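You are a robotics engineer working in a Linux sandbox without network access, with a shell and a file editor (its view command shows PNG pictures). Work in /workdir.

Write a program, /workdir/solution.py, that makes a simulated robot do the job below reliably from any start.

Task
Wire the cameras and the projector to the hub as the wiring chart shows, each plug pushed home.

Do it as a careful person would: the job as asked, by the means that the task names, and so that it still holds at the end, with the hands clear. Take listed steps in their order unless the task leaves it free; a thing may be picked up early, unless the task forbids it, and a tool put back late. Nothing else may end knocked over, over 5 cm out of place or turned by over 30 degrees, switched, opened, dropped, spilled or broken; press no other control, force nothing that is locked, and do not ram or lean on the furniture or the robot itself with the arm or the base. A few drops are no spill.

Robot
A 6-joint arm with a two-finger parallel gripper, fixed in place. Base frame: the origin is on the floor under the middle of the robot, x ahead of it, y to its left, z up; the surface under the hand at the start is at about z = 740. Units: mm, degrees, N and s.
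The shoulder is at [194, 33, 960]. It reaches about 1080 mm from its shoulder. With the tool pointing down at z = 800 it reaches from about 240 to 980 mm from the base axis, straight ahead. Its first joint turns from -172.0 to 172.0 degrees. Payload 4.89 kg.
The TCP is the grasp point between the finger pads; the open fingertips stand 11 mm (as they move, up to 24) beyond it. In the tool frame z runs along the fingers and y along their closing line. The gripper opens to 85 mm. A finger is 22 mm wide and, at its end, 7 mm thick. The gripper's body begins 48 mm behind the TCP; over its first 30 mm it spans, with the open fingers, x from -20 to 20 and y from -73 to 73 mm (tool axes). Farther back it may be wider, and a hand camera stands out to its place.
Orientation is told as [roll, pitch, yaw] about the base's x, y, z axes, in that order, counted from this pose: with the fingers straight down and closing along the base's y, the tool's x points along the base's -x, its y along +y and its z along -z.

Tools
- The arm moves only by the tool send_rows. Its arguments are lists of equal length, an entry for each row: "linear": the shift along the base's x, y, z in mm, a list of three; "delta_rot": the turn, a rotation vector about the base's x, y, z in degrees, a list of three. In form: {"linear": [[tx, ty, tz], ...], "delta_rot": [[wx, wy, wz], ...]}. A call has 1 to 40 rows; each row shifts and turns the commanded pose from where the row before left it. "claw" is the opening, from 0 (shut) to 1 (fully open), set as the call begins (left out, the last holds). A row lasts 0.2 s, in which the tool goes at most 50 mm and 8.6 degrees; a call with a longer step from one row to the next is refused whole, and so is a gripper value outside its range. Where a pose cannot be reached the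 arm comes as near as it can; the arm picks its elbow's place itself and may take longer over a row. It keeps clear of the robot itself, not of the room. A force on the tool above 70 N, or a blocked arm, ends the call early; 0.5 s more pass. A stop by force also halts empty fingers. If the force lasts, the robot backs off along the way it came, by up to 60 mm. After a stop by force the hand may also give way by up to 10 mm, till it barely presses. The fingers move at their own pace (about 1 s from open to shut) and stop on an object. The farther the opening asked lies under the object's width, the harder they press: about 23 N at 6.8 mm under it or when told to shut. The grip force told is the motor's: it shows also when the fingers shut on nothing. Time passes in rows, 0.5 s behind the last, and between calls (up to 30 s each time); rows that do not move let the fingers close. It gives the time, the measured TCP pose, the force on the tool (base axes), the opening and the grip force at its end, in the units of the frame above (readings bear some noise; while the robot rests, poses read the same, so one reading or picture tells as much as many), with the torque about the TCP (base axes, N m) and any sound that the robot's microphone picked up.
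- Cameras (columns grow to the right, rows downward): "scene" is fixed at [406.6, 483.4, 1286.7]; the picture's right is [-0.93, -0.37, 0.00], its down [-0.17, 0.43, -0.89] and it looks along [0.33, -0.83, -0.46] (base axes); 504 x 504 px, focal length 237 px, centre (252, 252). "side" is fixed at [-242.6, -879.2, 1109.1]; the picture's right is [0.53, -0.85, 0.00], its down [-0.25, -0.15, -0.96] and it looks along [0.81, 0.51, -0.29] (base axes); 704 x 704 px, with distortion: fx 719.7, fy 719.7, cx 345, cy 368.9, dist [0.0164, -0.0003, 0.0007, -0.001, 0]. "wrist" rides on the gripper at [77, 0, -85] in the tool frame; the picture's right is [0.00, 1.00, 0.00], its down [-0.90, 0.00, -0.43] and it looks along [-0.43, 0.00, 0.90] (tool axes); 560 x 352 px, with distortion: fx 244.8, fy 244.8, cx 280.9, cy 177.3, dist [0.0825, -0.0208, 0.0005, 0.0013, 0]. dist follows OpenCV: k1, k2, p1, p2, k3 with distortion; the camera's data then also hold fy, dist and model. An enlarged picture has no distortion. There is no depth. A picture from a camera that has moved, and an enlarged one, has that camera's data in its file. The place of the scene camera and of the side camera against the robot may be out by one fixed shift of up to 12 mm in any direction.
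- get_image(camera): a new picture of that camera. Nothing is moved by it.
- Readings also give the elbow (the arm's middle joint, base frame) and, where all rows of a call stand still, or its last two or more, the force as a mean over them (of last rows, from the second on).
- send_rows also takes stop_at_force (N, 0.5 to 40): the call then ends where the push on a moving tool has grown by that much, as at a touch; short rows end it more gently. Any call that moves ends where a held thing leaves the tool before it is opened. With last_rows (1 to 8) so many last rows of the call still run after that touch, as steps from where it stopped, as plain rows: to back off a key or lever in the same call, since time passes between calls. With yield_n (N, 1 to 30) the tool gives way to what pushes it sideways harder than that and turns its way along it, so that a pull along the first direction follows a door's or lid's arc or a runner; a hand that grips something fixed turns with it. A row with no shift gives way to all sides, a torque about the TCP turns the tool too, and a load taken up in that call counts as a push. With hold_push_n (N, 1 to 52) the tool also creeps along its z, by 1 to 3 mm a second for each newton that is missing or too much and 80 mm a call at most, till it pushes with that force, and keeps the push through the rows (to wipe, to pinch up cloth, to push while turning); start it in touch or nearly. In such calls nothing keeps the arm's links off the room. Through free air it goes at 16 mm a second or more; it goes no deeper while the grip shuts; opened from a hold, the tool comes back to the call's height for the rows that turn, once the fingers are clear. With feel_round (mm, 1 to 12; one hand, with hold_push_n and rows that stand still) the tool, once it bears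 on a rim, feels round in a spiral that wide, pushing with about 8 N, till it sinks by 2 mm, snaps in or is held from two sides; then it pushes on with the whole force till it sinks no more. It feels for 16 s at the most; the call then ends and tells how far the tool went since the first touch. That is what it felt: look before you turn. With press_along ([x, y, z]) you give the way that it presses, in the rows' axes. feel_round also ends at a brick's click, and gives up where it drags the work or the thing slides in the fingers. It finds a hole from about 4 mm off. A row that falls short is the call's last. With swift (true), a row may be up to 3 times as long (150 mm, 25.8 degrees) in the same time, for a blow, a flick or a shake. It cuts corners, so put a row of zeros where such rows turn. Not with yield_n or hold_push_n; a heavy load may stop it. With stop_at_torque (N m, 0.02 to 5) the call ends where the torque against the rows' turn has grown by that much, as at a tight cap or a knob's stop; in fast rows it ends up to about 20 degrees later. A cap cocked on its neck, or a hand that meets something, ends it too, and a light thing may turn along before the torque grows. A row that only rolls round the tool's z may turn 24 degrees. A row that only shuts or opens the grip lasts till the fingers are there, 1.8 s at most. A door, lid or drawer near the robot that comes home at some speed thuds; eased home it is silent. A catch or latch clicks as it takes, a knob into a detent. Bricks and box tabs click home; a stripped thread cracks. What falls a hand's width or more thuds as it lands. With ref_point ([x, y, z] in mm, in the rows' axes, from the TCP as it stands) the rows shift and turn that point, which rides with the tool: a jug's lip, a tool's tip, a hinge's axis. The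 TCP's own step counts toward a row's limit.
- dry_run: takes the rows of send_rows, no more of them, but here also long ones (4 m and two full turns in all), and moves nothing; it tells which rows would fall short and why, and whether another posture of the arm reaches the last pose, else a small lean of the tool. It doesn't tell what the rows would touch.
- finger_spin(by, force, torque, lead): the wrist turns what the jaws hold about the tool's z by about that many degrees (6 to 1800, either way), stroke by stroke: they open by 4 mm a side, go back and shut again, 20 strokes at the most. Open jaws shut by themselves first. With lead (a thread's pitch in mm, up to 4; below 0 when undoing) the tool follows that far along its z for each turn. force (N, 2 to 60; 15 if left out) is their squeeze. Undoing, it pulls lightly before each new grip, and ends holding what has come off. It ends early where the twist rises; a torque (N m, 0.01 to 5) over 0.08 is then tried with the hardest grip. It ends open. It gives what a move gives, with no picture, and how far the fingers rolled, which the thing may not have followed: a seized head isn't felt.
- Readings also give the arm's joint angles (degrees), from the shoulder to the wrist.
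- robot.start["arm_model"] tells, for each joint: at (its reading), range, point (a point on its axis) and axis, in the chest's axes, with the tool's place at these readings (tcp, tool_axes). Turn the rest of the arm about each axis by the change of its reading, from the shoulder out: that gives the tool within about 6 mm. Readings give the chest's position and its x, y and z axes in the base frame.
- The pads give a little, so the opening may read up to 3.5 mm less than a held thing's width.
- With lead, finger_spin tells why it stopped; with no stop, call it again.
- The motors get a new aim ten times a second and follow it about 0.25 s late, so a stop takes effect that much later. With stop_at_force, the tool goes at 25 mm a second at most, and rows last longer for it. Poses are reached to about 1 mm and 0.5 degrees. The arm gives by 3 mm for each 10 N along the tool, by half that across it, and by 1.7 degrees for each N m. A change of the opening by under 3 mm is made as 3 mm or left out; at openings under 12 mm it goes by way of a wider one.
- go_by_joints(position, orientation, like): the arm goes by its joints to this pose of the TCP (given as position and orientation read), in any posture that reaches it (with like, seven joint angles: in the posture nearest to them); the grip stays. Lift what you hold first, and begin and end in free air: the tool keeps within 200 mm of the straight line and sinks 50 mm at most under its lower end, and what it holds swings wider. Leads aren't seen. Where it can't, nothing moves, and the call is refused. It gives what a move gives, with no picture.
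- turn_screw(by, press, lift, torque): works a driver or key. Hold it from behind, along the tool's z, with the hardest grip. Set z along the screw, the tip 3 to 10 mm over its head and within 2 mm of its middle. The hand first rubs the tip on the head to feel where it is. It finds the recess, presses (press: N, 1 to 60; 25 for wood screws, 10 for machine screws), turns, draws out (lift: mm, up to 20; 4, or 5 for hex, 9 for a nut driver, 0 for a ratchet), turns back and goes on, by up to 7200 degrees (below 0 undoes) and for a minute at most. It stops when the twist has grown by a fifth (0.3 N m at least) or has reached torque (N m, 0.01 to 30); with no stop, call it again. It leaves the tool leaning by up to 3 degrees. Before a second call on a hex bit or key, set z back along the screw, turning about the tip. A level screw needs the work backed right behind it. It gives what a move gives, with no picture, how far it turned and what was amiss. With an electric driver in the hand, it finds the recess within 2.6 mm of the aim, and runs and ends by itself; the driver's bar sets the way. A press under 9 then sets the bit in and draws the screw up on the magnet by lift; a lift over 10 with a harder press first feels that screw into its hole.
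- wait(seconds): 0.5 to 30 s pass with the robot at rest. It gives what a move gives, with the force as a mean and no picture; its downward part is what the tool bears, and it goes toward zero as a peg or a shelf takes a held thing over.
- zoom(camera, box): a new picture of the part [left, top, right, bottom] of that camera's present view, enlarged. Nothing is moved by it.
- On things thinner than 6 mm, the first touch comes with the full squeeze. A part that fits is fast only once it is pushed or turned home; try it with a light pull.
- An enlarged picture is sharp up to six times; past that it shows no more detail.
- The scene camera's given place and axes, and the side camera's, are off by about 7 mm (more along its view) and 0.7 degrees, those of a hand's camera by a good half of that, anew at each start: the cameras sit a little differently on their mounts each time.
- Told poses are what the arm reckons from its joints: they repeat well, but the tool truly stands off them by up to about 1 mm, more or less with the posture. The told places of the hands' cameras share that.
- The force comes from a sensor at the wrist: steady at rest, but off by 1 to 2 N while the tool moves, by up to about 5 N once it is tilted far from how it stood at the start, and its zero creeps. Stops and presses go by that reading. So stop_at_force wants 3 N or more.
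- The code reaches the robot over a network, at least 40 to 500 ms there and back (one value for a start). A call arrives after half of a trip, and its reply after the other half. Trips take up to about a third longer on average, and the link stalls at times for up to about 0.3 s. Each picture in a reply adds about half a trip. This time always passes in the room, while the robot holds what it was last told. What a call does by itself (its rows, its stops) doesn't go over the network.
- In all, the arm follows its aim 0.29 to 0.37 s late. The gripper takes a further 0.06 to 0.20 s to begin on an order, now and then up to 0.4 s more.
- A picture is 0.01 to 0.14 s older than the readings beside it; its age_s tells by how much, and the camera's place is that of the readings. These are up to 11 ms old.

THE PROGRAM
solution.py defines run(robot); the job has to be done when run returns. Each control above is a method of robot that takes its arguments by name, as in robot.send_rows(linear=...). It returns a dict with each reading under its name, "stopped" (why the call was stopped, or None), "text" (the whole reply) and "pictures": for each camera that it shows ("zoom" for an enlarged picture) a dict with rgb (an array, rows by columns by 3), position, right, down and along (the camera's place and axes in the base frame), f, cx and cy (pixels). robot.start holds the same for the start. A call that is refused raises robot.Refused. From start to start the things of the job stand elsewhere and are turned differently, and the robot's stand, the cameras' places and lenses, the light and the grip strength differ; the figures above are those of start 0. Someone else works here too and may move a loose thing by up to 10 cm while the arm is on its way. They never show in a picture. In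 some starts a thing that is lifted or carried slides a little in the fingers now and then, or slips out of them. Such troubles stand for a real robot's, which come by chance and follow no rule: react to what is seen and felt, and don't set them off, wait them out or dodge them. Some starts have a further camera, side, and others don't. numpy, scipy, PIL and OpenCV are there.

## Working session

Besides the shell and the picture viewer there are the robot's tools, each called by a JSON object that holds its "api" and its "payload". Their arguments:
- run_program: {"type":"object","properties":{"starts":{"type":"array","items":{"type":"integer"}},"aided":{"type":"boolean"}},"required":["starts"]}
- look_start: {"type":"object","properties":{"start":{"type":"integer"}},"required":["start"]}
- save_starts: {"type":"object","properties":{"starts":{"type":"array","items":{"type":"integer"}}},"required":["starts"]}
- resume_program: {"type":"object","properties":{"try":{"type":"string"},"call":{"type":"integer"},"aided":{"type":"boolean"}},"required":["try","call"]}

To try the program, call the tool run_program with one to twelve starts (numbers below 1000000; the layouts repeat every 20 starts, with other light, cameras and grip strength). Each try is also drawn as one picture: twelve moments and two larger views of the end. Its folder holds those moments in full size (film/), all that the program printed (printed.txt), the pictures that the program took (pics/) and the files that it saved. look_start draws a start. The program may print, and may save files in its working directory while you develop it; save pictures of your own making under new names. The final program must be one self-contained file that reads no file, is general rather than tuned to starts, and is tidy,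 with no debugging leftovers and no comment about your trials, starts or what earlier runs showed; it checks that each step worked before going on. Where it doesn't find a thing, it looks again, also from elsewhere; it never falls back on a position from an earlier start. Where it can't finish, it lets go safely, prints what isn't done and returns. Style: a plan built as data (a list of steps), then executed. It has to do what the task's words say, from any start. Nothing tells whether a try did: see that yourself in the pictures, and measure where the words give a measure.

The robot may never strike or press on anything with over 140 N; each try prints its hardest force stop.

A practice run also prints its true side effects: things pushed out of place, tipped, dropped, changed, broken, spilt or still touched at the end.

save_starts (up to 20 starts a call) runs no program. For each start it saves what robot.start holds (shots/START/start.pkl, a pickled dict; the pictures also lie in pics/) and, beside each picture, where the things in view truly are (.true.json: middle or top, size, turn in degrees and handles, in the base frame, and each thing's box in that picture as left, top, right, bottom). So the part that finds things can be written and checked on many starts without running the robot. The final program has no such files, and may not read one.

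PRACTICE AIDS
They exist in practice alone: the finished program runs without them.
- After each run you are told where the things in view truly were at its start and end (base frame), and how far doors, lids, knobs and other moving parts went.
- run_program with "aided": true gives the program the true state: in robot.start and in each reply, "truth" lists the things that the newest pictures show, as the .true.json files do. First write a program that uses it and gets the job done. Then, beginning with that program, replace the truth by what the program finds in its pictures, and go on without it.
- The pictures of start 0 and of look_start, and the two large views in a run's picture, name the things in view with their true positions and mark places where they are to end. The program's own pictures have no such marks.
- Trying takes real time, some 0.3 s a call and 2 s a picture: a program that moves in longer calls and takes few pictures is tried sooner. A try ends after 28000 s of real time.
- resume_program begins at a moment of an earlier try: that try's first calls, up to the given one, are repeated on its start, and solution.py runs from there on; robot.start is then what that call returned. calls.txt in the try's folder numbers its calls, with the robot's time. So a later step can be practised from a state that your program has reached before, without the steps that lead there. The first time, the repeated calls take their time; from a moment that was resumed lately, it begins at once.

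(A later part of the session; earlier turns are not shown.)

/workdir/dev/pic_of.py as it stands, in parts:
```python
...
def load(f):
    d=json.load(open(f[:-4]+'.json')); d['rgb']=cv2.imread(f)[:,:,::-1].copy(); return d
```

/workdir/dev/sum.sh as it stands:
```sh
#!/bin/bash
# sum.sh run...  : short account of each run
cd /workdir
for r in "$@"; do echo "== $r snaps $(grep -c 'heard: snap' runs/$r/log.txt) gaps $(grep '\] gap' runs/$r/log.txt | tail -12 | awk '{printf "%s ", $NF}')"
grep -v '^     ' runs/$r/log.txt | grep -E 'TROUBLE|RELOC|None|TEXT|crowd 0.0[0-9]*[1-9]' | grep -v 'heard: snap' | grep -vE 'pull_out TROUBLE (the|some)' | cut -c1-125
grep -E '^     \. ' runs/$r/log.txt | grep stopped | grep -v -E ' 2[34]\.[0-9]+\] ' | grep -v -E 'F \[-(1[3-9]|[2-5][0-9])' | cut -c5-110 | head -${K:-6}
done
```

{"api": "run_program", "payload": {"starts": [67,78,75,77,71,60,79,64,62,69,65,68]}}

```text
start 67: the program ran to its end; ended at 1526 s after 784 calls; force stops 0; side effects: none; picture: runs/020_start67/film.png
truly, at the start (base frame, mm): blue lead middle [297.0, -555.0, 744.0]; blue plug middle [386.0, -482.0, 745.0], turned -63.0 degrees; blue plug middle [407.0, -523.0, 745.0], turned -63.0 degrees; yellow lead middle [196.0, -782.0, 744.0]; yellow plug middle [296.0, -720.0, 745.0], turned 126.0 degrees; yellow plug middle [305.0, -753.0, 746.0], turned 99.0 degrees; white lead middle [473.0, -424.0, 743.0]; white plug middle [538.0, -327.0, 746.0], turned -45.0 degrees; white plug middle [571.0, -360.0, 746.0], turned -45.0 degrees; red lead middle [252.0, -654.0, 743.0]; red plug middle [332.0, -563.0, 746.0], turned -52.0 degrees; red plug middle [353.0, -605.0, 746.0], turned -50.0 degrees; green lead middle [647.0, -503.0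, 743.0]; green plug middle [678.0, -399.0, 745.0], turned -14.0 degrees; green plug middle [722.0, -410.0, 745.0], turned -14.0 degrees; purple lead middle [118.0, -697.0, 745.0]
truly, at the end (base frame, mm): blue lead middle [564.0, -497.0, 769.0]; blue plug middle [523.0, -657.0, 785.0], turned -135.0 degrees; blue plug middle [716.0, -463.0, 785.0], turned 45.0 degrees; yellow lead middle [538.0, -535.0, 770.0]; yellow plug middle [691.0, -492.0, 785.0], turned 45.0 degrees; yellow plug middle [497.0, -686.0, 785.0], turned 45.0 degrees; white lead middle [477.0, -565.0, 761.0]; white plug middle [623.0, -557.0, 785.0], turned -135.0 degrees; white plug middle [469.0, -711.0, 785.0], turned -135.0 degrees; red lead middle [447.0, -592.0, 760.0]; red plug middle [592.0, -588.0, 785.0], turned -135.0 degrees; red plug middle [442.0, -738.0, 785.0], turned -135.0 degrees; green lead middle [305.0, -726.0, 763.0]; green plug middle [415.0, -765.0, 785.0], turned -135.0 degrees; green plug middle [320.0, -859.0, 785.0], turned -135.0 degrees; purple lead middle [270.0, -763.0, 764.0]
Trouble: there is no plug in CAMERA B SYNC
Done: all twelve plugs are home.

start 78: the program ran to its end; ended at 1318 s after 668 calls; force stops 0; side effects: none; picture: runs/020_start78/film.png
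truly, at the start (base frame, mm): blue lead middle [484.0, -528.0, 744.0]; blue plug middle [511.0, -412.0, 745.0], turned -22.0 degrees; blue plug middle [554.0, -436.0, 748.0], turned -25.0 degrees; yellow lead middle [399.0, -808.0, 743.0]; yellow plug middle [442.0, -697.0, 746.0], turned -31.0 degrees; yellow plug middle [481.0, -720.0, 745.0], turned -31.0 degrees; white lead middle [595.0, -306.0, 743.0]; white plug middle [697.0, -250.0, 746.0], turned -73.0 degrees; white plug middle [711.0, -294.0, 746.0], turned -73.0 degrees; red lead middle [461.0, -656.0, 744.0]; red plug middle [485.0, -542.0, 746.0], turned -24.0 degrees; red plug middle [530.0, -560.0, 746.0], turned -24.0 degrees; green lead middle [571.0, -468.0, 743.0]; green plug middle [652.0, -385.0, 745.0], turned -55.0 degrees; green plug middle [679.0, -423.0, 745.0], turned -56.0 degrees; purple lead middle [264.0, -749.0, 743.0]
truly, at the end (base frame, mm): blue lead middle [662.0, -465.0, 767.0]; blue plug middle [823.0, -428.0, 785.0], turned -135.0 degrees; blue plug middle [628.0, -622.0, 785.0], turned -135.0 degrees; yellow lead middle [640.0, -492.0, 771.0]; yellow plug middle [604.0, -650.0, 785.0], turned -135.0 degrees; yellow plug middle [797.0, -456.0, 785.0], turned 45.0 degrees; white lead middle [583.0, -529.0, 762.0]; white plug middle [729.0, -521.0, 785.0], turned -135.0 degrees; white plug middle [575.0, -675.0, 785.0], turned -135.0 degrees; red lead middle [554.0, -556.0, 763.0]; red plug middle [698.0, -552.0, 785.0], turned -134.0 degrees; red plug middle [548.0, -702.0, 785.0], turned -135.0 degrees; green lead middle [399.0, -699.0, 762.0]; green plug middle [521.0, -729.0, 785.0], turned -135.0 degrees; green plug middle [426.0, -824.0, 785.0], turned -135.0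 degrees; purple lead middle [371.0, -726.0, 762.0]
Done: all twelve plugs are home.

start 75: the program ran to its end; ended at 1221 s after 673 calls; force stops 0; side effects: none; picture: runs/020_start75/film.png
truly, at the start (base frame, mm): blue lead middle [398.0, -386.0, 743.0]; blue plug middle [456.0, -285.0, 745.0], turned -41.0 degrees; blue plug middle [491.0, -315.0, 745.0], turned -41.0 degrees; yellow lead middle [337.0, -680.0, 743.0]; yellow plug middle [365.0, -564.0, 745.0], turned -24.0 degrees; yellow plug middle [407.0, -582.0, 745.0], turned -24.0 degrees; white lead middle [592.0, -191.0, 744.0]; white plug middle [658.0, -95.0, 746.0], turned -46.0 degrees; white plug middle [690.0, -128.0, 746.0], turned -46.0 degrees; red lead middle [452.0, -501.0, 743.0]; red plug middle [542.0, -426.0, 746.0], turned -61.0 degrees; red plug middle [564.0, -466.0, 746.0], turned -61.0 degrees; green lead middle [670.0, -178.0, 743.0]; green plug middle [770.0, -119.0, 745.0], turned -71.0 degrees; green plug middle [785.0, -162.0, 745.0], turned -71.0 degrees; purple lead middle [212.0, -600.0, 743.0]
truly, at the end (base frame, mm): blue lead middle [664.0, -322.0, 766.0]; blue plug middle [823.0, -286.0, 785.0], turned -135.0 degrees; blue plug middle [629.0, -480.0, 785.0], turned -135.0 degrees; yellow lead middle [637.0, -350.0, 765.0]; yellow plug middle [797.0, -315.0, 785.0], turned -135.0 degrees; yellow plug middle [604.0, -509.0, 785.0], turned -135.0 degrees; white lead middle [583.0, -387.0, 762.0]; white plug middle [729.0, -380.0, 785.0], turned -135.0 degrees; white plug middle [575.0, -534.0, 785.0], turned -135.0 degrees; red lead middle [553.0, -415.0, 761.0]; red plug middle [698.0, -411.0, 785.0], turned -135.0 degrees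; red plug middle [548.0, -561.0, 785.0], turned -135.0 degrees; green lead middle [399.0, -557.0, 762.0]; green plug middle [521.0, -587.0, 785.0], turned -135.0 degrees; green plug middle [426.0, -683.0, 785.0], turned -135.0 degrees; purple lead middle [371.0, -584.0, 762.0]
Done: all twelve plugs are home.

start 77: the program ran to its end; ended at 1365 s after 718 calls; force stops 0; side effects: none; picture: runs/020_start77/film.png
truly, at the start (base frame, mm): blue lead middle [430.0, -436.0, 743.0]; blue plug middle [445.0, -320.0, 745.0], turned -18.0 degrees; blue plug middle [488.0, -334.0, 745.0], turned -18.0 degrees; yellow lead middle [363.0, -739.0, 746.0]; yellow plug middle [381.0, -627.0, 745.0], turned -10.0 degrees; yellow plug middle [426.0, -635.0, 746.0], turned -10.0 degrees; white lead middle [645.0, -191.0, 743.0]; white plug middle [691.0, -98.0, 746.0], turned -18.0 degrees; white plug middle [735.0, -112.0, 746.0], turned -18.0 degrees; red lead middle [475.0, -553.0, 743.0]; red plug middle [552.0, -467.0, 746.0], turned -48.0 degrees; red plug middle [582.0, -501.0, 746.0], turned -48.0 degrees; green lead middle [631.0, -272.0, 743.0]; green plug middle [721.0, -197.0, 745.0], turned -62.0 degrees; green plug middle [743.0, -237.0, 745.0], turned -62.0 degrees; purple lead middle [298.0, -610.0, 743.0]
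truly, at the end (base frame, mm): blue lead middle [664.0, -322.0, 765.0]; blue plug middle [822.0, -286.0, 785.0], turned -135.0 degrees; blue plug middle [629.0, -480.0, 785.0], turned -135.0 degrees; yellow lead middle [648.0, -360.0, 771.0]; yellow plug middle [603.0, -509.0, 785.0], turned -135.0 degrees; yellow plug middle [797.0, -315.0, 785.0], turned -135.0 degrees; white lead middle [590.0, -383.0, 761.0]; white plug middle [729.0, -380.0, 785.0], turned -135.0 degrees; white plug middle [575.0, -534.0, 785.0], turned -135.0 degrees; red lead middle [557.0, -413.0, 759.0]; red plug middle [698.0, -411.0, 784.0], turned -135.0 degrees; red plug middle [548.0, -561.0, 785.0], turned -135.0 degrees; green lead middle [399.0, -556.0, 762.0]; green plug middle [521.0, -588.0, 785.0], turned -135.0 degrees; green plug middle [426.0, -682.0, 784.0], turned -135.0 degrees; purple lead middle [371.0, -585.0, 761.0]
Done: all twelve plugs are home.

start 71: the program ran to its end; ended at 1263 s after 679 calls; force stops 0; side effects: none; picture: runs/020_start71/film.png
truly, at the start (base frame, mm): blue lead middle [311.0, -510.0, 743.0]; blue plug middle [382.0, -417.0, 746.0], turned -49.0 degrees; blue plug middle [413.0, -451.0, 745.0], turned -49.0 degrees; yellow lead middle [234.0, -839.0, 743.0]; yellow plug middle [264.0, -723.0, 745.0], turned -25.0 degrees; yellow plug middle [305.0, -742.0, 745.0], turned -25.0 degrees; white lead middle [439.0, -377.0, 743.0]; white plug middle [483.0, -294.0, 746.0], turned -33.0 degrees; white plug middle [521.0, -320.0, 746.0], turned -33.0 degrees; red lead middle [327.0, -583.0, 743.0]; red plug middle [417.0, -507.0, 746.0], turned -61.0 degrees; red plug middle [439.0, -547.0, 746.0], turned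 -61.0 degrees; green lead middle [571.0, -408.0, 743.0]; green plug middle [596.0, -293.0, 745.0], turned -23.0 degrees; green plug middle [638.0, -311.0, 745.0], turned -23.0 degrees; purple lead middle [53.0, -700.0, 743.0]
truly, at the end (base frame, mm): blue lead middle [523.0, -465.0, 763.0]; blue plug middle [681.0, -428.0, 785.0], turned -135.0 degrees; blue plug middle [487.0, -622.0, 785.0], turned -135.0 degrees; yellow lead middle [504.0, -499.0, 766.0]; yellow plug middle [462.0, -650.0, 785.0], turned -135.0 degrees; yellow plug middle [656.0, -456.0, 785.0], turned -135.0 degrees; white lead middle [449.0, -534.0, 758.0]; white plug middle [587.0, -521.0, 785.0], turned -135.0 degrees; white plug middle [433.0, -675.0, 785.0], turned -135.0 degrees; red lead middle [412.0, -557.0, 760.0]; red plug middle [557.0, -552.0, 785.0], turned -135.0 degrees; red plug middle [407.0, -702.0, 785.0], turned -135.0 degrees; green lead middle [258.0, -699.0, 762.0]; green plug middle [380.0, -729.0, 785.0], turned -135.0 degrees; green plug middle [285.0, -824.0, 785.0], turned -135.0 degrees; purple lead middle [230.0, -725.0, 762.0]
Done: all twelve plugs are home.

start 60: the program ran to its end; ended at 1304 s after 722 calls; force stops 0; side effects: none; picture: runs/020_start60/film.png
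truly, at the start (base frame, mm): blue lead middle [397.0, -511.0, 743.0]; blue plug middle [408.0, -395.0, 745.0], turned -16.0 degrees; blue plug middle [452.0, -408.0, 745.0], turned -16.0 degrees; yellow lead middle [264.0, -729.0, 743.0]; yellow plug middle [342.0, -640.0, 745.0], turned -53.0 degrees; yellow plug middle [377.0, -681.0, 745.0], turned -59.0 degrees; white lead middle [616.0, -237.0, 743.0]; white plug middle [667.0, -132.0, 746.0], turned -37.0 degrees; white plug middle [704.0, -160.0, 746.0], turned -37.0 degrees; red lead middle [459.0, -445.0, 747.0]; red plug middle [545.0, -366.0, 746.0], turned -59.0 degrees; red plug middle [568.0, -406.0, 746.0], turned -59.0 degrees; green lead middle [681.0, -314.0, 743.0]; green plug middle [744.0, -215.0, 745.0], turned -44.0 degrees; green plug middle [777.0, -246.0, 745.0], turned -44.0 degrees; purple lead middle [291.0, -647.0, 743.0]
truly, at the end (base frame, mm): blue lead middle [629.0, -358.0, 767.0]; blue plug middle [787.0, -322.0, 785.0], turned -135.0 degrees; blue plug middle [593.0, -516.0, 785.0], turned -135.0 degrees; yellow lead middle [606.0, -386.0, 773.0]; yellow plug middle [568.0, -544.0, 785.0], turned -135.0 degrees; yellow plug middle [762.0, -351.0, 785.0], turned 45.0 degrees; white lead middle [547.0, -423.0, 764.0]; white plug middle [694.0, -415.0, 785.0], turned -135.0 degrees; white plug middle [539.0, -569.0, 785.0], turned -135.0 degrees; red lead middle [517.0, -450.0, 762.0]; red plug middle [663.0, -446.0, 785.0], turned -135.0 degrees; red plug middle [513.0, -596.0, 785.0], turned -136.0 degrees; green lead middle [362.0, -595.0, 762.0]; green plug middle [486.0, -623.0, 785.0], turned -135.0 degrees; green plug middle [391.0, -718.0, 785.0], turned -135.0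 degrees; purple lead middle [336.0, -619.0, 762.0]
Trouble: the fingers shut to 0.0 mm instead of 11 mm
Trouble: something is in the fingers' way
Done: all twelve plugs are home.

start 79: the program ran to its end; ended at 1319 s after 749 calls; force stops 0; side effects: none; picture: runs/020_start79/film.png
truly, at the start (base frame, mm): blue lead middle [196.0, -413.0, 743.0]; blue plug middle [298.0, -355.0, 745.0], turned -72.0 degrees; blue plug middle [312.0, -399.0, 745.0], turned -72.0 degrees; yellow lead middle [155.0, -709.0, 743.0]; yellow plug middle [183.0, -593.0, 745.0], turned -25.0 degrees; yellow plug middle [225.0, -612.0, 746.0], turned -24.0 degrees; white lead middle [406.0, -367.0, 743.0]; white plug middle [471.0, -270.0, 746.0], turned -45.0 degrees; white plug middle [503.0, -303.0, 746.0], turned -45.0 degrees; red lead middle [252.0, -547.0, 743.0]; red plug middle [340.0, -509.0, 746.0], turned -76.0 degrees; red plug middle [351.0, -553.0, 746.0], turned -76.0 degrees; green lead middle [610.0, -347.0, 795.0]; green plug middle [665.0, -279.0, 745.0], turned -54.0 degrees; green plug middle [693.0, -316.0, 745.0], turned -54.0 degrees; purple lead middle [34.0, -623.0, 743.0]
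truly, at the end (base frame, mm): blue lead middle [452.0, -393.0, 765.0]; blue plug middle [610.0, -357.0, 785.0], turned -135.0 degrees; blue plug middle [417.0, -551.0, 785.0], turned -135.0 degrees; yellow lead middle [425.0, -420.0, 764.0]; yellow plug middle [585.0, -386.0, 785.0], turned -135.0 degrees; yellow plug middle [391.0, -579.0, 785.0], turned -135.0 degrees; white lead middle [371.0, -458.0, 761.0]; white plug middle [517.0, -450.0, 785.0], turned -135.0 degrees; white plug middle [363.0, -604.0, 785.0], turned -135.0 degrees; red lead middle [362.0, -492.0, 762.0]; red plug middle [486.0, -482.0, 785.0], turned -135.0 degrees; red plug middle [336.0, -631.0, 785.0], turned -135.0 degrees; green lead middle [204.0, -632.0, 782.0]; green plug middle [214.0, -753.0, 785.0], turned -135.0 degrees; green plug middle [309.0, -658.0, 785.0], turned -135.0 degrees; purple lead middle [159.0, -657.0, 760.0]
Done: all twelve plugs are home.

start 64: the program ran to its end; ended at 1389 s after 672 calls; force stops 0; side effects: none; picture: runs/020_start64/film.png
truly, at the start (base frame, mm): blue lead middle [315.0, -411.0, 743.0]; blue plug middle [386.0, -318.0, 745.0], turned -48.0 degrees; blue plug middle [416.0, -353.0, 745.0], turned -49.0 degrees; yellow lead middle [262.0, -737.0, 743.0]; yellow plug middle [288.0, -621.0, 745.0], turned -24.0 degrees; yellow plug middle [331.0, -639.0, 745.0], turned -24.0 degrees; white lead middle [506.0, -222.0, 743.0]; white plug middle [584.0, -135.0, 746.0], turned -53.0 degrees; white plug middle [612.0, -171.0, 746.0], turned -53.0 degrees; red lead middle [393.0, -456.0, 743.0]; red plug middle [500.0, -408.0, 746.0], turned -78.0 degrees; red plug middle [510.0, -453.0, 746.0], turned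 -77.0 degrees; green lead middle [490.0, -343.0, 759.0]; green plug middle [570.0, -275.0, 745.0], turned -66.0 degrees; green plug middle [589.0, -317.0, 745.0], turned -66.0 degrees; purple lead middle [122.0, -609.0, 743.0]
truly, at the end (base frame, mm): blue lead middle [556.0, -359.0, 766.0]; blue plug middle [716.0, -322.0, 785.0], turned -135.0 degrees; blue plug middle [523.0, -515.0, 785.0], turned -135.0 degrees; yellow lead middle [535.0, -386.0, 767.0]; yellow plug middle [497.0, -544.0, 785.0], turned -135.0 degrees; yellow plug middle [691.0, -350.0, 785.0], turned 45.0 degrees; white lead middle [477.0, -423.0, 762.0]; white plug middle [623.0, -415.0, 785.0], turned -135.0 degrees; white plug middle [469.0, -569.0, 785.0], turned -135.0 degrees; red lead middle [446.0, -451.0, 761.0]; red plug middle [592.0, -446.0, 785.0], turned -135.0 degrees; red plug middle [442.0, -596.0, 785.0], turned -135.0 degrees; green lead middle [280.0, -621.0, 774.0]; green plug middle [415.0, -623.0, 785.0], turned -135.0 degrees; green plug middle [320.0, -718.0, 785.0], turned 45.0 degrees; purple lead middle [266.0, -620.0, 761.0]
Done: all twelve plugs are home.

start 62: the program ran to its end; ended at 1403 s after 815 calls; force stops 0; side effects: none; picture: runs/020_start62/film.png
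truly, at the start (base frame, mm): blue lead middle [446.0, -477.0, 743.0]; blue plug middle [463.0, -355.0, 745.0], turned -17.0 degrees; blue plug middle [504.0, -385.0, 745.0], turned -14.0 degrees; yellow lead middle [346.0, -692.0, 743.0]; yellow plug middle [429.0, -606.0, 745.0], turned -55.0 degrees; yellow plug middle [456.0, -644.0, 745.0], turned -55.0 degrees; white lead middle [659.0, -265.0, 743.0]; white plug middle [695.0, -155.0, 746.0], turned -28.0 degrees; white plug middle [735.0, -176.0, 746.0], turned -28.0 degrees; red lead middle [450.0, -559.0, 756.0]; red plug middle [535.0, -481.0, 746.0], turned 169.0 degrees; red plug middle [562.0, -533.0, 746.0], turned -49.0 degrees; green lead middle [631.0, -343.0, 744.0]; green plug middle [730.0, -280.0, 746.0], turned -68.0 degrees; green plug middle [744.0, -321.0, 745.0], turned -65.0 degrees; purple lead middle [209.0, -703.0, 742.0]
truly, at the end (base frame, mm): blue lead middle [665.0, -393.0, 765.0]; blue plug middle [822.0, -357.0, 785.0], turned -135.0 degrees; blue plug middle [629.0, -551.0, 785.0], turned -135.0 degrees; yellow lead middle [637.0, -420.0, 765.0]; yellow plug middle [797.0, -386.0, 785.0], turned -135.0 degrees; yellow plug middle [604.0, -579.0, 785.0], turned -135.0 degrees; white lead middle [583.0, -458.0, 762.0]; white plug middle [729.0, -451.0, 785.0], turned -135.0 degrees; white plug middle [575.0, -605.0, 785.0], turned -135.0 degrees; red lead middle [554.0, -487.0, 760.0]; red plug middle [698.0, -482.0, 785.0], turned -64.0 degrees; red plug middle [548.0, -632.0, 785.0], turned -135.0 degrees; green lead middle [399.0, -628.0, 762.0]; green plug middle [521.0, -658.0, 785.0], turned -135.0 degrees; green plug middle [426.0, -753.0, 785.0], turned -135.0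 degrees; purple lead middle [372.0, -655.0, 762.0]
Done: all twelve plugs are home.

start 69: the program ran to its end; ended at 1314 s after 735 calls; force stops 0; side effects: none; picture: runs/020_start69/film.png
truly, at the start (base frame, mm): blue lead middle [323.0, -538.0, 743.0]; blue plug middle [408.0, -457.0, 745.0], turned -58.0 degrees; blue plug middle [432.0, -496.0, 745.0], turned -58.0 degrees; yellow lead middle [251.0, -857.0, 743.0]; yellow plug middle [280.0, -741.0, 745.0], turned -25.0 degrees; yellow plug middle [322.0, -761.0, 745.0], turned -25.0 degrees; white lead middle [553.0, -422.0, 743.0]; white plug middle [552.0, -305.0, 746.0], turned -11.0 degrees; white plug middle [597.0, -313.0, 746.0], turned -11.0 degrees; red lead middle [455.0, -648.0, 743.0]; red plug middle [464.0, -531.0, 746.0], turned -16.0 degrees; red plug middle [509.0, -543.0, 746.0], turned -16.0 degrees; green lead middle [569.0, -521.0, 744.0]; green plug middle [637.0, -439.0, 745.0], turned -53.0 degrees; green plug middle [664.0, -476.0, 745.0], turned -53.0 degrees; purple lead middle [147.0, -686.0, 743.0]
truly, at the end (base frame, mm): blue lead middle [597.0, -469.0, 769.0]; blue plug middle [752.0, -428.0, 784.0], turned 45.0 degrees; blue plug middle [558.0, -621.0, 784.0], turned 45.0 degrees; yellow lead middle [566.0, -491.0, 764.0]; yellow plug middle [726.0, -456.0, 785.0], turned -135.0 degrees; yellow plug middle [533.0, -650.0, 785.0], turned -135.0 degrees; white lead middle [512.0, -529.0, 761.0]; white plug middle [658.0, -521.0, 785.0], turned -135.0 degrees; white plug middle [504.0, -675.0, 785.0], turned -136.0 degrees; red lead middle [482.0, -557.0, 761.0]; red plug middle [627.0, -552.0, 785.0], turned -135.0 degrees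; red plug middle [477.0, -702.0, 785.0], turned -135.0 degrees; green lead middle [337.0, -701.0, 761.0]; green plug middle [450.0, -729.0, 785.0], turned -135.0 degrees; green plug middle [356.0, -824.0, 785.0], turned -135.0 degrees; purple lead middle [300.0, -726.0, 761.0]
Done: all twelve plugs are home.

start 65: the program ran to its end; ended at 1227 s after 665 calls; force stops 0; side effects: none; picture: runs/020_start65/film.png
truly, at the start (base frame, mm): blue lead middle [439.0, -431.0, 743.0]; blue plug middle [482.0, -319.0, 745.0], turned -31.0 degrees; blue plug middle [518.0, -349.0, 745.0], turned -28.0 degrees; yellow lead middle [328.0, -754.0, 743.0]; yellow plug middle [337.0, -635.0, 745.0], turned -15.0 degrees; yellow plug middle [381.0, -647.0, 745.0], turned -15.0 degrees; white lead middle [604.0, -230.0, 743.0]; white plug middle [670.0, -133.0, 746.0], turned -46.0 degrees; white plug middle [702.0, -166.0, 746.0], turned -46.0 degrees; red lead middle [445.0, -538.0, 743.0]; red plug middle [525.0, -458.0, 746.0], turned -57.0 degrees; red plug middle [550.0, -481.0, 746.0], turned -53.0 degrees; green lead middle [754.0, -338.0, 743.0]; green plug middle [815.0, -243.0, 745.0], turned -37.0 degrees; green plug middle [852.0, -271.0, 745.0], turned -37.0 degrees; purple lead middle [212.0, -530.0, 742.0]
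truly, at the end (base frame, mm): blue lead middle [630.0, -357.0, 765.0]; blue plug middle [787.0, -322.0, 785.0], turned -135.0 degrees; blue plug middle [593.0, -515.0, 785.0], turned -135.0 degrees; yellow lead middle [601.0, -385.0, 765.0]; yellow plug middle [762.0, -350.0, 785.0], turned -135.0 degrees; yellow plug middle [568.0, -544.0, 785.0], turned -135.0 degrees; white lead middle [547.0, -423.0, 762.0]; white plug middle [693.0, -415.0, 785.0], turned -135.0 degrees; white plug middle [540.0, -569.0, 785.0], turned -135.0 degrees; red lead middle [518.0, -451.0, 761.0]; red plug middle [663.0, -446.0, 785.0], turned -135.0 degrees; red plug middle [513.0, -596.0, 785.0], turned -135.0 degrees; green lead middle [370.0, -588.0, 762.0]; green plug middle [486.0, -623.0, 785.0], turned -135.0 degrees; green plug middle [391.0, -718.0, 785.0], turned -135.0 degrees; purple lead middle [336.0, -619.0, 762.0]
Done: all twelve plugs are home.

start 68: the program ran to its end; ended at 1262 s after 687 calls; force stops 0; side effects: none; picture: runs/020_start68/film.png
truly, at the start (base frame, mm): blue lead middle [236.0, -383.0, 743.0]; blue plug middle [336.0, -322.0, 745.0], turned -70.0 degrees; blue plug middle [351.0, -366.0, 745.0], turned -70.0 degrees; yellow lead middle [243.0, -679.0, 743.0]; yellow plug middle [268.0, -562.0, 745.0], turned -23.0 degrees; yellow plug middle [310.0, -580.0, 745.0], turned -23.0 degrees; white lead middle [475.0, -157.0, 743.0]; white plug middle [539.0, -60.0, 746.0], turned -45.0 degrees; white plug middle [572.0, -92.0, 746.0], turned -44.0 degrees; red lead middle [383.0, -395.0, 743.0]; red plug middle [463.0, -308.0, 746.0], turned -54.0 degrees; red plug middle [490.0, -345.0, 746.0], turned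 -54.0 degrees; green lead middle [573.0, -297.0, 743.0]; green plug middle [641.0, -230.0, 745.0], turned -29.0 degrees; green plug middle [682.0, -252.0, 745.0], turned -29.0 degrees; purple lead middle [61.0, -568.0, 742.0]
truly, at the end (base frame, mm): blue lead middle [558.0, -287.0, 766.0]; blue plug middle [716.0, -251.0, 785.0], turned -135.0 degrees; blue plug middle [523.0, -445.0, 785.0], turned -135.0 degrees; yellow lead middle [531.0, -314.0, 765.0]; yellow plug middle [691.0, -280.0, 785.0], turned -135.0 degrees; yellow plug middle [498.0, -473.0, 785.0], turned -135.0 degrees; white lead middle [477.0, -353.0, 762.0]; white plug middle [623.0, -344.0, 785.0], turned -135.0 degrees; white plug middle [469.0, -498.0, 785.0], turned -135.0 degrees; red lead middle [447.0, -380.0, 762.0]; red plug middle [592.0, -376.0, 785.0], turned -135.0 degrees; red plug middle [442.0, -525.0, 785.0], turned -135.0 degrees; green lead middle [316.0, -510.0, 762.0]; green plug middle [415.0, -552.0, 785.0], turned -135.0 degrees; green plug middle [320.0, -647.0, 785.0], turned -135.0 degrees; purple lead middle [265.0, -549.0, 762.0]
Done: all twelve plugs are home.
```

```bash
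cd /workdir && dev/sum.sh $(cd runs; ls -d 020_*)
```

```text
== 020_start60 snaps 12 gaps -0.47 -0.34 -0.08 -0.23 -0.21 -0.26 -0.3 0.08 -0.31 -0.35 -0.22 -0.1 
[172 319s] socket HUB VIDEO None
[249 434s] least_crowded None
[255 440s] least_crowded [-103.7, -81.6, 27.0] y81 p0 r0 open 16 crowd 0.005
[261 451s] take TROUBLE the fingers shut to 0.0 mm instead of 11 mm
[261 451s] pick TROUBLE the fingers shut to 0.0 mm instead of 11 mm
[282 486s] take TROUBLE something is in the fingers' way
[282 486s] pick TROUBLE something is in the fingers' way
[300 513s] least_crowded None
[588 1090s] least_crowded None
 . 281 send [-96.47, -80.16, 31.31] [0.4, 0.0, 80.9] F [0.3, -0.3, 0.6] w 16.4 stopped in row 2: the force
 . 310 send [-99.65, -83.35, 26.51] [-0.3, -0.2, 80.0] F [0.7, -0.1, 1.4] w 15.5 stopped in row 7: the for
== 020_start62 snaps 12 gaps -0.13 -0.0 -0.08 -0.08 -0.17 -0.22 -0.34 -0.48 -0.37 -0.39 -0.75 -0.38 
[614 1092s] least_crowded None
[680 1212s] least_crowded None
[683 1216s] inspect None
[683 1216s] least_crowded None
[683 1216s] least_crowded [-236.0, 285.0, 24.0] y-70 p0 r0 open 14 crowd 0.005
[686 1221s] least_crowded [-236.0, 286.0, 24.0] y-72 p0 r0 open 14 crowd 0.001
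[703 1256s] lay_out RELOCATED ('blue', np.float64(35.34482752982679)) at [-203.0, 306.0, 76.0]
 . 748 send [-25.32, 190.22, 64.92] [-0.1, 1.9, 0.1] F [-1.2, 0.2, 2.3] w 17.3 stopped in row 4: the force
== 020_start64 snaps 12 gaps 0.23 -0.2 -0.01 -0.22 -0.21 -0.47 -0.12 0.12 -0.41 -0.07 -0.27 -0.14 
[251 501s] least_crowded None
== 020_start65 snaps 12 gaps -0.39 -0.25 -0.12 -0.45 -0.59 -0.6 -0.64 -0.57 -0.64 -0.6 -0.83 -0.59 
[77 140s] socket HUB POWER None
[122 209s] socket PROJECTOR POWER None
[500 966s] socket CAMERA A SYNC None
[532 1010s] least_crowded None
[554 1079s] socket CAMERA A DATA None
== 020_start67 snaps 12 gaps 0.29 0.02 -0.15 -0.14 -0.17 -0.44 -0.15 -0.38 -0.23 -0.32 -0.21 -0.78 
[59 83s] least_crowded None
[354 694s] gap CAMERA B SYNC None
[372 721s] least_crowded None
[489 999s] socket HUB DATA B None
[613 1200s] least_crowded None
[619 1208s] least_crowded None
[640 1279s] lay_out RELOCATED ('blue', np.float64(35.016768810074595)) at [-236.0, 277.0, 76.0]
== 020_start68 snaps 12 gaps -0.7 -0.51 -0.26 -0.56 0.03 -0.32 -0.17 -0.48 -0.51 -0.16 -0.58 -0.03 
 . 181 send [-24.34, 113.83, 64.15] [0.3, 1.9, 0.4] F [-0.1, -0.1, 2.3] w 20.1 stopped in row 4: the force
== 020_start69 snaps 12 gaps 0.45 0.05 0.17 -0.1 0.3 0.07 0.13 0.11 0.11 -0.25 -0.25 -0.2 
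[564 1016s] least_crowded None
[570 1024s] least_crowded None
[591 1088s] lay_out RELOCATED ('blue', np.float64(34.33333952626961)) at [-222.0, 280.0, 76.0]
 . 379 send [-29.01, -134.06, 64.96] [0.2, 1.2, -0.1] F [0.4, 0.1, 1.2] w 10.8 stopped in row 5: the force
 . 435 send [-24.78, 37.63, 64.96] [0.1, 1.7, 0.0] F [-0.6, -0.1, 2.8] w 16.8 stopped in row 5: the force 
 . 610 send [-217.19, 321.38, 26.46] [4.5, -4.3, 81.0] F [0.4, 0.5, 0.2] w 27.3 stopped in row 8: the forc
== 020_start71 snaps 12 gaps -0.25 -0.35 -0.39 0.16 -0.33 -0.37 -0.26 -0.0 -0.19 -0.07 -0.33 -0.17 
[254 453s] least_crowded None
[552 1050s] least_crowded [-187.2, 253.9, 24.7] y87 p0 r0 open 22 crowd 0.002
 . 556 send [-185.67, 256.51, 29.27] [-0.1, 0.2, 86.6] F [-0.0, -1.7, 0.1] w 21.6 stopped in row 5: the fo
== 020_start75 snaps 12 gaps -0.31 -0.68 -0.62 -0.67 -0.36 -0.61 -0.28 -0.42 -0.56 -0.44 -0.53 -0.59 
== 020_start77 snaps 12 gaps 0.01 -0.12 -0.28 0.72 -0.04 -0.37 -0.06 -0.05 -0.32 -0.19 -0.16 -0.33 
[59 80s] least_crowded None
[261 475s] least_crowded None
[506 993s] least_crowded [-219.0, 259.0, 24.0] y165 p0 r0 open 14 crowd 0.008
[526 1040s] lay_out RELOCATED ('yellow', np.float64(163.1545418295029)) at [-85.0, 278.0, 76.0]
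 . 668 send [-9.49, 463.07, 87.4] [0.0, 5.2, 0.3] F [-2.3, 1.0, 1.8] w 24.0 stopped in row 2: the force on
== 020_start78 snaps 12 gaps -0.37 -0.38 -0.27 -0.43 -0.53 -0.36 -0.55 -0.54 -0.64 -0.65 -0.98 -0.59 
[243 468s] least_crowded None
 . 545 send [-205.24, 266.95, 22.93] [0.0, 0.1, 106.9] F [0.4, 0.6, 0.8] w 26.8 stopped in row 9: the forc
== 020_start79 snaps 12 gaps -0.05 -0.28 -0.12 -0.38 -0.37 -0.24 -0.14 -0.16 -0.4 -0.61 -0.75 -0.18 
[450 842s] least_crowded None
[450 842s] least_crowded [-245.0, 79.0, 24.0] y112 p0 r0 open 14 crowd 0.005
[453 846s] least_crowded [-244.0, 79.0, 24.0] y111 p0 r0 open 14 crowd 0.001
[470 879s] lay_out RELOCATED ('green', np.float64(32.3079052791898)) at [-150.0, 73.0, 76.0]
[485 902s] least_crowded None
[505 941s] lay_out RELOCATED ('green', np.float64(94.32745585560535)) at [-129.0, 28.0, 78.0]
[618 1110s] least_crowded [-196.9, 219.0, 24.7] y53 p0 r0 open 27 crowd 0.002
 . 457 send [-246.45, 79.39, 26.72] [-0.2, 0.0, 110.8] F [-0.4, 0.9, 2.9] w 13.9 stopped in row 5: the for
 . 502 send [-129.44, 28.05, 28.12] [0.2, 0.0, 126.7] F [-0.6, 0.3, 3.0] w 3.6 stopped in row 3: the force
```

```bash
cd /workdir && awk '/^\[(29[0-9]|3[0-9][0-9]|4[0-3][0-9]) /{p=1} /^\[44[0-9] /{p=0} p' runs/020_start67/log.txt | cut -c1-160 | grep -v '^     \. ' | head -90
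```

```text
[291 570s] insert HUB SYNC A
     fit yellow([-13.6, 151.9, 45.0] y0 p-0.1 r1.5) 1.00
[294 573s] gap HUB SYNC A -0.41
[303 585s] survey 
[303 585s] loose_ends purple([-228.0, -13.0, 5.5] y72 p0.0 r0.0)>CAMERA B SYNC purple([-278.0, -8.0, 5.5] y102 p0.0 r0.0)>HUB SYNC B
     fit purple([-227.7, -12.6, 5.7] y69 p0.6 r0.5) 1.00
[309 594s] inspect purple([-227.7, -12.6, 5.5] y69 p0.0 r0.5)
[309 594s] least_crowded [-229.0, -15.9, 24.7] y69 p0 r0 open 21 crowd 0.000
[317 609s] take [-229.0, -15.9, 24.7] y69 p0 r0 open 21 felt -0.00 w 10.8
[317 609s] pick purple([17.63, -0.0, -19.4] y0.0 p0.0 r0.5)
[317 609s] lifted_way [-164.0, 71.0, 5.0] room 60
[325 658s] bring F [-0.1, -0.2, 0.1]
     fit purple([-36.3, -133.6, 45.5] y0 p-4.9 r0.8) 0.98
     fit purple([-36.2, -133.6, 45.4] y0 p-5.3 r0.7) 0.98
[327 660s] in_hand purple([17.86, -0.66, -18.25] y0.5 p-5.0 r0.7)
[327 660s] socket CAMERA B SYNC [-0.13, 0.18]
[345 684s] insert CAMERA B SYNC
     fit purple([-15.5, -134.0, 45.0] y0 p0.0 r0.7) 0.00
     fit purple([-20.0, -134.0, 45.0] y0 p0.0 r0.7) 0.00
     fit purple([-25.0, -134.0, 45.0] y0 p0.0 r0.7) 0.00
     fit purple([-15.5, -134.0, 45.0] y0 p0.0 r0.7) 0.00
     fit purple([-20.0, -134.0, 45.0] y0 p0.0 r0.7) 0.00
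     fit purple([-29.7, -133.7, 45.0] y0 p-0.0 r-1.9) 0.13
     fit purple([-15.5, -134.0, 45.0] y0 p0.0 r0.7) 0.00
     fit purple([-20.0, -134.0, 45.0] y0 p0.0 r0.7) 0.00
     fit purple([-25.0, -134.0, 45.0] y0 p0.0 r0.7) 0.00
[354 694s] gap CAMERA B SYNC None
[357 700s] put_back 
[366 711s] survey 
[366 711s] loose_ends purple([-191.0, 55.0, 5.5] y144 p0.0 r0.0)>CAMERA B SYNC purple([-45.0, -165.0, 5.5] y-66 p0.0 r0.0)>HUB SYNC B purple([-10.0, -9.0, 5.5] 
     fit purple([-46.5, -162.8, 5.6] y-64 p1.4 r6.5) 1.00
[372 721s] inspect purple([-46.5, -162.8, 5.5] y-64 p0.0 r6.5)
[372 721s] least_crowded None
     fit purple([-191.1, 56.0, 5.4] y144 p0.2 r0.4) 1.00
[378 732s] inspect purple([-191.1, 56.0, 5.5] y144 p0.0 r0.4)
[378 732s] least_crowded [-188.3, 53.9, 24.7] y136 p0 r0 open 21 crowd 0.000
[386 747s] take [-188.3, 53.9, 24.7] y136 p0 r0 open 21 felt -0.10 w 11.3
[386 747s] pick purple([17.23, 0.0, -19.58] y0.0 p-0.1 r0.0)
[386 747s] lifted_way [-163.0, 69.0, 5.0] room 60
[394 798s] bring F [-0.3, 0.1, 0.4]
     fit purple([-35.9, -135.0, 44.7] y0 p-2.0 r0.7) 0.99
     fit purple([-35.8, -135.0, 44.6] y0 p-2.4 r0.7) 1.00
[396 799s] in_hand purple([17.91, -0.45, -19.19] y0.2 p-1.9 r0.4)
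[396 799s] socket CAMERA B SYNC [-0.0, 0.05]
[405 810s] TEXT heard: snap
[410 819s] insert CAMERA B SYNC
     fit purple([-13.4, -134.2, 45.0] y0 p-0.0 r0.6) 1.00
[413 821s] gap CAMERA B SYNC -0.6
[422 833s] survey 
[422 833s] loose_ends purple([-179.0, 85.0, 5.5] y66 p0.0 r0.0)>HUB SYNC B
     fit purple([-178.9, 85.6, 9.5] y65 p27.1 r0.4) 0.90
     fit purple([-178.9, 85.6, 9.5] y65 p27.1 r90.5) 0.90
     fit purple([-178.8, 85.9, 8.1] y65 p6.2 r33.3) 1.00
[428 841s] inspect purple([-178.8, 85.9, 8.1] y65 p6.2 r33.3)
[428 841s] least_crowded [-179.4, 84.6, 26.9] y65 p6 r0 open 21 crowd 0.000
[434 853s] take [-179.4, 84.6, 26.9] y65 p6 r0 open 21 felt 0.00 w 11.3
[434 853s] pick purple([17.05, 0.0, -19.16] y0.0 p0.2 r33.0)
```

```bash
cd /workdir && awk '/^\[(24[0-9]) /{p=1} /^\[33[0-9] /{p=0} p' runs/020_start60/log.txt | cut -c1-160 | head -70; cat dev/mont.py dev/pic_of.py
```

```text
[243 425s] survey 
[243 425s] loose_ends yellow([-51.0, -83.0, 5.5] y78 p0.0 r0.0)>HUB SYNC A yellow([-104.0, -80.0, 5.5] y84 p0.0 r0.0)>HUB SYNC A
     fit yellow([-50.2, -82.6, 5.6] y76 p1.0 r0.9) 1.00
[249 434s] inspect yellow([-50.2, -82.6, 5.5] y76 p0.0 r0.9)
[249 434s] least_crowded None
     fit yellow([-103.2, -78.2, 4.6] y81 p1.0 r1.9) 1.00
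[255 440s] inspect yellow([-103.2, -78.2, 5.5] y81 p0.0 r1.9)
[255 440s] least_crowded [-103.7, -81.6, 27.0] y81 p0 r0 open 16 crowd 0.005
[261 451s] take TROUBLE the fingers shut to 0.0 mm instead of 11 mm
[261 451s] pick TROUBLE the fingers shut to 0.0 mm instead of 11 mm
[264 458s] put_back 
[273 470s] survey 
[273 470s] loose_ends yellow([-50.0, -83.0, 5.5] y78 p0.0 r0.0)>HUB SYNC A yellow([-99.0, -80.0, 5.5] y78 p0.0 r0.0)>HUB SYNC A
     fit yellow([-99.4, -78.9, 4.8] y81 p-0.1 r2.2) 1.00
[279 478s] inspect yellow([-99.4, -78.9, 5.5] y81 p0.0 r2.2)
[279 478s] least_crowded [-100.0, -82.4, 24.7] y81 p0 r0 open 16 crowd 0.000
     . 281 send [-96.47, -80.16, 31.31] [0.4, 0.0, 80.9] F [0.3, -0.3, 0.6] w 16.4 stopped in row 2: the force on the tool changed by as much as was asked; the 
[282 486s] take TROUBLE something is in the fingers' way
[282 486s] pick TROUBLE something is in the fingers' way
[285 491s] put_back 
[294 502s] survey 
[294 502s] loose_ends yellow([-50.0, -82.0, 5.5] y78 p0.0 r0.0)>HUB SYNC A yellow([-100.0, -80.0, 5.5] y84 p0.0 r0.0)>HUB SYNC A
     fit yellow([-49.9, -82.8, 5.8] y76 p-0.5 r0.2) 1.00
[300 513s] inspect yellow([-49.9, -82.8, 5.5] y76 p0.0 r0.2)
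[300 513s] least_crowded None
     fit yellow([-99.0, -79.1, 5.2] y80 p-1.1 r-2.0) 1.00
[306 518s] inspect yellow([-99.0, -79.1, 5.5] y80 p0.0 r-2.0)
[306 518s] least_crowded [-99.6, -82.5, 24.7] y80 p0 r0 open 16 crowd 0.000
     . 310 send [-99.65, -83.35, 26.51] [-0.3, -0.2, 80.0] F [0.7, -0.1, 1.4] w 15.5 stopped in row 7: the force on the tool changed by as much as was asked; th
[314 532s] take [-99.6, -82.5, 24.7] y80 p0 r0 open 16 felt 0.00 w 10.8
[314 532s] pick yellow([17.5, -0.0, -21.54] y0.0 p-0.2 r-1.9)
[314 532s] lifted_way [-200.0, 412.0, 5.0] room 78
[322 592s] bring F [0.3, 0.0, 0.0]
     . 323 wait [-39.88, 150.29, 66.81] [0.1, 0.3, 0.3] F [0.5, -0.1, 0.1] w 10.8 
     fit yellow([-35.6, 150.0, 45.2] y1 p-1.4 r-1.5) 0.98
     fit yellow([-35.5, 150.0, 45.1] y1 p-1.7 r-1.5) 0.98
[324 594s] in_hand yellow([18.42, -0.32, -21.15] y0.2 p-1.7 r-1.6)
[324 594s] socket HUB SYNC A [0.05, 0.03]
     . 325 send [-34.79, 150.44, 66.41] [0.0, 2.0, -0.1] F [0.0, -0.6, -0.1] w 10.8 
     . 326 wait [-34.79, 150.44, 66.61] [0.0, 2.0, -0.1] F [0.4, -0.5, 0.0] w 10.8 
     . 327 send [-33.94, 152.98, 67.41] [0.0, 2.0, -0.1] F [0.4, -0.3, -0.2] w 10.8 
     . 328 wait [-33.87, 152.91, 67.41] [0.0, 2.0, -0.1] F [0.2, -0.2, -0.2] w 10.8 
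     . 329 send [-34.36, 152.13, 67.21] [0.0, 2.0, -0.1] F [0.4, -0.8, -0.3] w 10.8 
     . 330 wait [-34.29, 152.06, 67.21] [0.0, 2.0, -0.1] F [0.6, -0.6, -0.4] w 10.8 
     . 331 send [-28.07, 152.49, 67.81] [0.0, 2.1, -0.1] F [-2.5, -0.1, 1.6] w 10.8 
     . 332 wait [-28.07, 152.49, 67.81] [0.0, 2.1, -0.1] F [-2.4, -0.0, 1.5] w 10.8 
     . 333 send [-15.62, 152.49, 66.41] [0.2, 3.3, 0.0] F [-27.9, 0.3, 5.1] w 10.8 
import sys, cv2, numpy as np, os
out=sys.argv[1]; cols=int(sys.argv[2]); fs=sys.argv[3:]
sc=float(os.environ.get('S',1))
ims=[]
for f in fs:
    im=cv2.imread(f); im=cv2.resize(im,None,fx=sc,fy=sc,interpolation=cv2.INTER_CUBIC if sc>1 else cv2.INTER_AREA)
    cv2.putText(im,os.path.basename(f)[:-4],(3,13),0,0.45,(0,0,255),1); ims.append(im)
H=max(i.shape[0] for i in ims); W=max(i.shape[1] for i in ims)
ims=[np.pad(i,((0,H-i.shape[0]),(0,W-i.shape[1]),(0,0))) for i in ims]
while len(ims)%cols: ims.append(np.zeros_like(ims[0]))
cv2.imwrite(out,np.vstack([np.hstack(ims[i:i+cols]) for i in range(0,len(ims),cols)]))
import os,re,json,glob,numpy as np,cv2
def pics_of(run):
    calls=[int(l.split()[0]) for l in open(f'/workdir/runs/{run}/calls.txt') if l.split()[-1] in('zoom','get_image') or ' zoom' in l or ' get_image' in l]
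    fs=sorted(f for f in glob.glob(f'/workdir/runs/{run}/pics/*.png') if not os.path.basename(f).startswith('000_'))
    fs.sort(key=lambda f:int(os.path.basename(f).split('_')[0]))
    return calls,fs
def load(f):
    d=json.load(open(f[:-4]+'.json')); d['rgb']=cv2.imread(f)[:,:,::-1].copy(); return d
```

```bash
cd /workdir && awk '/^\[325 /{p=1} /^\[345 /{p=0} p' runs/020_start67/log.txt | cut -c1-190; cp runs/020_start67/fit_0327.png pics/a.png; python3 - <<'EOF'
import cv2
im=cv2.imread('/workdir/runs/020_start67/fit_0327.png'); print(im.shape)
cv2.imwrite('/workdir/pics/a.png',cv2.resize(im,None,fx=1.6,fy=1.6,interpolation=cv2.INTER_CUBIC))
EOF
```

```text
[325 658s] bring F [-0.1, -0.2, 0.1]
     . 326 wait [-40.17, -132.82, 65.0] [0.1, 0.1, -0.4] F [0.3, 0.0, 0.1] w 10.8 
     fit purple([-36.3, -133.6, 45.5] y0 p-4.9 r0.8) 0.98
     fit purple([-36.2, -133.6, 45.4] y0 p-5.3 r0.7) 0.98
[327 660s] in_hand purple([17.86, -0.66, -18.25] y0.5 p-5.0 r0.7)
[327 660s] socket CAMERA B SYNC [-0.13, 0.18]
     . 328 send [-33.1, -132.25, 65.9] [-0.1, 5.3, -0.4] F [-0.4, -0.1, -0.1] w 10.8 
     . 329 wait [-33.17, -132.32, 65.8] [-0.1, 5.3, -0.4] F [-0.6, -0.0, 0.0] w 10.8 
     . 330 send [-33.45, -133.45, 65.3] [-0.1, 5.3, -0.4] F [-0.8, -0.1, -0.6] w 10.8 
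     . 331 wait [-33.45, -133.45, 65.4] [-0.1, 5.3, -0.4] F [-0.7, -0.4, -0.4] w 10.8 
     . 332 send [-28.5, -132.46, 64.7] [-0.3, 5.0, -0.4] F [-3.5, 0.6, 1.2] w 10.8 
     . 333 wait [-28.5, -132.46, 64.8] [-0.3, 5.0, -0.4] F [-3.4, 0.6, 1.0] w 10.8 
     . 334 send [-33.8, -132.39, 66.8] [-0.2, 5.1, -0.4] F [-0.2, -0.1, -0.2] w 10.8 
     . 335 wait [-33.87, -132.46, 66.9] [-0.2, 5.1, -0.4] F [-0.3, 0.1, 0.1] w 10.8 
     . 336 send [-32.25, -133.38, 66.1] [-0.2, 5.1, -0.4] F [-0.7, 0.1, -0.1] w 10.8 
     . 337 wait [-32.32, -133.45, 66.0] [-0.2, 5.1, -0.4] F [-0.8, -0.0, -0.2] w 10.8 
     . 338 send [-27.58, -132.67, 65.3] [-0.4, 5.0, -0.6] F [-2.1, -2.4, 0.1] w 10.8 
     . 339 wait [-26.87, -132.67, 65.2] [-0.6, 4.9, -0.7] F [-3.0, -1.7, 0.3] w 10.8 
     . 340 send [-26.87, -132.67, 65.2] [-0.6, 4.9, -0.7] F [-3.0, -1.6, 0.5] w 10.8 
     . 341 wait [-26.87, -132.67, 65.2] [-0.6, 4.9, -0.7] F [-2.9, -1.3, 0.3] w 10.8 
     . 342 send [-26.87, -132.67, 65.2] [-0.6, 4.9, -0.7] F [-2.9, -1.6, 0.4] w 10.8 
     . 343 send [-26.45, -131.82, 65.3] [-0.2, 4.6, -0.6] F [-0.3, -0.1, 0.3] w 18.0 
     . 344 wait [-26.45, -131.82, 65.2] [-0.2, 4.6, -0.6] F [-0.3, -0.1, 0.3] w 18.0 
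     . 345 send [-26.1, -131.18, 77.6] [-0.3, 4.4, -0.6] F [-0.6, 0.4, 0.0] w 18.0 
(350, 560, 3)
```

View /workdir/pics/a.png

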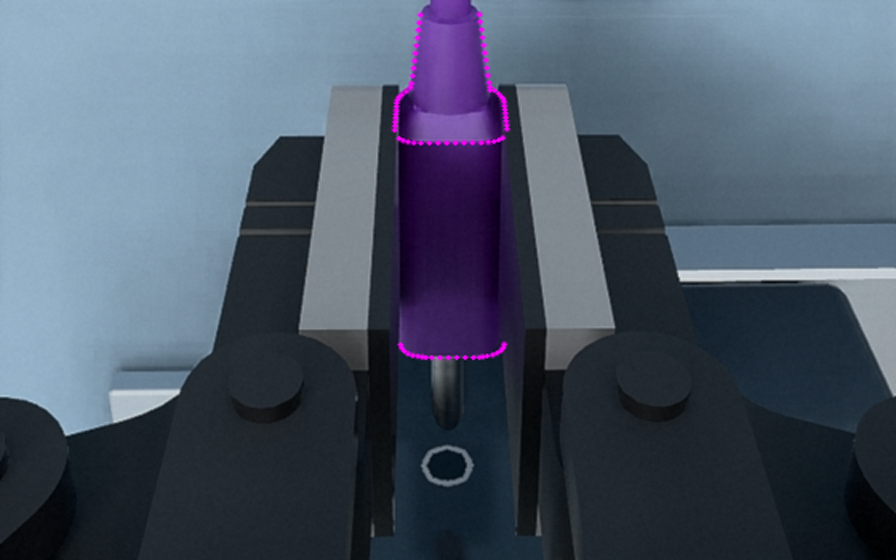

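```bash
cd /workdir && sed -n '326,346p' runs/020_start67/calls.txt | cut -c1-400; ls runs/020_start67 | head -20; python3 -c "
import pickle;print(pickle.load(open('/workdir/runs/020_start67/rig.pkl','rb')))"; awk '/^\[394 /{p=1} /^\[410 /{p=0} p' runs/020_start67/log.txt | cut -c1-190
```

```text
326 659.5 s wait
327 659.8 s zoom
328 661.5 s send_rows
329 662.6 s wait
330 663.8 s send_rows
331 665.0 s wait
332 666.8 s send_rows
333 668.0 s wait
334 669.8 s send_rows
335 671.1 s wait
336 672.3 s send_rows
337 673.5 s wait
338 675.3 s send_rows
339 676.4 s wait
340 677.4 s send_rows
341 678.6 s wait
342 679.6 s send_rows
343 681.4 s send_rows
344 682.5 s wait
345 683.8 s send_rows
346 685.4 s send_rows
calls.txt
film
film.png
fit_0083.png
fit_0100.png
fit_0132.png
fit_0147.png
fit_0180.png
fit_0197.png
fit_0229.png
fit_0246.png
fit_0279.png
fit_0294.png
fit_0327.png
fit_0348.png
fit_0351.png
fit_0354.png
fit_0396.png
fit_0413.png
fit_0443.png
{'origin': array([ 397.74504211, -801.43905295,  785.30045686]), 'yaw': -45.023803603255274, 'mount': array([-2.25287023,  1.00248333,  5.38122031,  0.24874111, -0.10902133,
       -0.27291037])}
[394 798s] bring F [-0.3, 0.1, 0.4]
     . 395 wait [-39.88, -134.65, 64.4] [0.3, -0.1, 0.3] F [-0.2, 0.2, 0.5] w 10.8 
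     fit purple([-35.9, -135.0, 44.7] y0 p-2.0 r0.7) 0.99
     fit purple([-35.8, -135.0, 44.6] y0 p-2.4 r0.7) 1.00
[396 799s] in_hand purple([17.91, -0.45, -19.19] y0.2 p-1.9 r0.4)
[396 799s] socket CAMERA B SYNC [-0.0, 0.05]
     . 397 send [-34.02, -134.02, 64.8] [0.2, 1.8, -0.2] F [-0.5, 0.5, 0.1] w 10.8 
     . 398 wait [-34.02, -134.3, 64.7] [0.3, 1.8, -0.2] F [-0.4, 0.5, 0.3] w 10.8 
     . 399 send [-34.16, -133.03, 64.6] [0.3, 1.8, -0.2] F [-0.2, 0.5, -0.3] w 10.8 
     . 400 wait [-34.09, -133.1, 64.6] [0.3, 1.8, -0.2] F [-0.5, 0.1, -0.2] w 10.8 
     . 401 send [-33.73, -133.31, 64.9] [0.3, 1.8, -0.2] F [0.1, 0.5, -0.4] w 10.8 
     . 402 wait [-33.73, -133.31, 64.8] [0.3, 1.8, -0.2] F [-0.1, 0.1, -0.4] w 10.8 
     . 403 send [-27.3, -133.38, 65.2] [0.3, 1.9, -0.1] F [-3.3, 1.5, 1.0] w 10.8 
     . 404 wait [-27.3, -133.38, 65.2] [0.3, 1.9, -0.1] F [-3.4, 1.6, 0.9] w 10.8 
     . 405 send [-16.41, -133.23, 65.2] [0.1, 2.0, 0.0] F [-9.8, 2.0, 1.8] w 11.3 
[405 810s] TEXT heard: snap
     . 406 wait [-16.41, -133.23, 65.2] [0.1, 2.0, 0.1] F [-9.8, 2.2, 2.0] w 11.3 
     . 407 send [-16.41, -133.23, 65.2] [0.0, 2.1, 0.0] F [-11.2, 0.6, 2.0] w 11.3 
     . 408 send [-16.41, -133.23, 65.2] [0.1, 2.1, 0.0] F [0.1, 0.2, 0.3] w 18.0 
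     . 409 wait [-16.41, -133.23, 65.2] [0.1, 2.1, 0.0] F [0.0, 0.0, 0.3] w 18.0 
     . 410 send [-14.64, -131.89, 82.1] [-0.3, 1.5, 0.0] F [-0.4, -0.1, -0.5] w 18.0 
```

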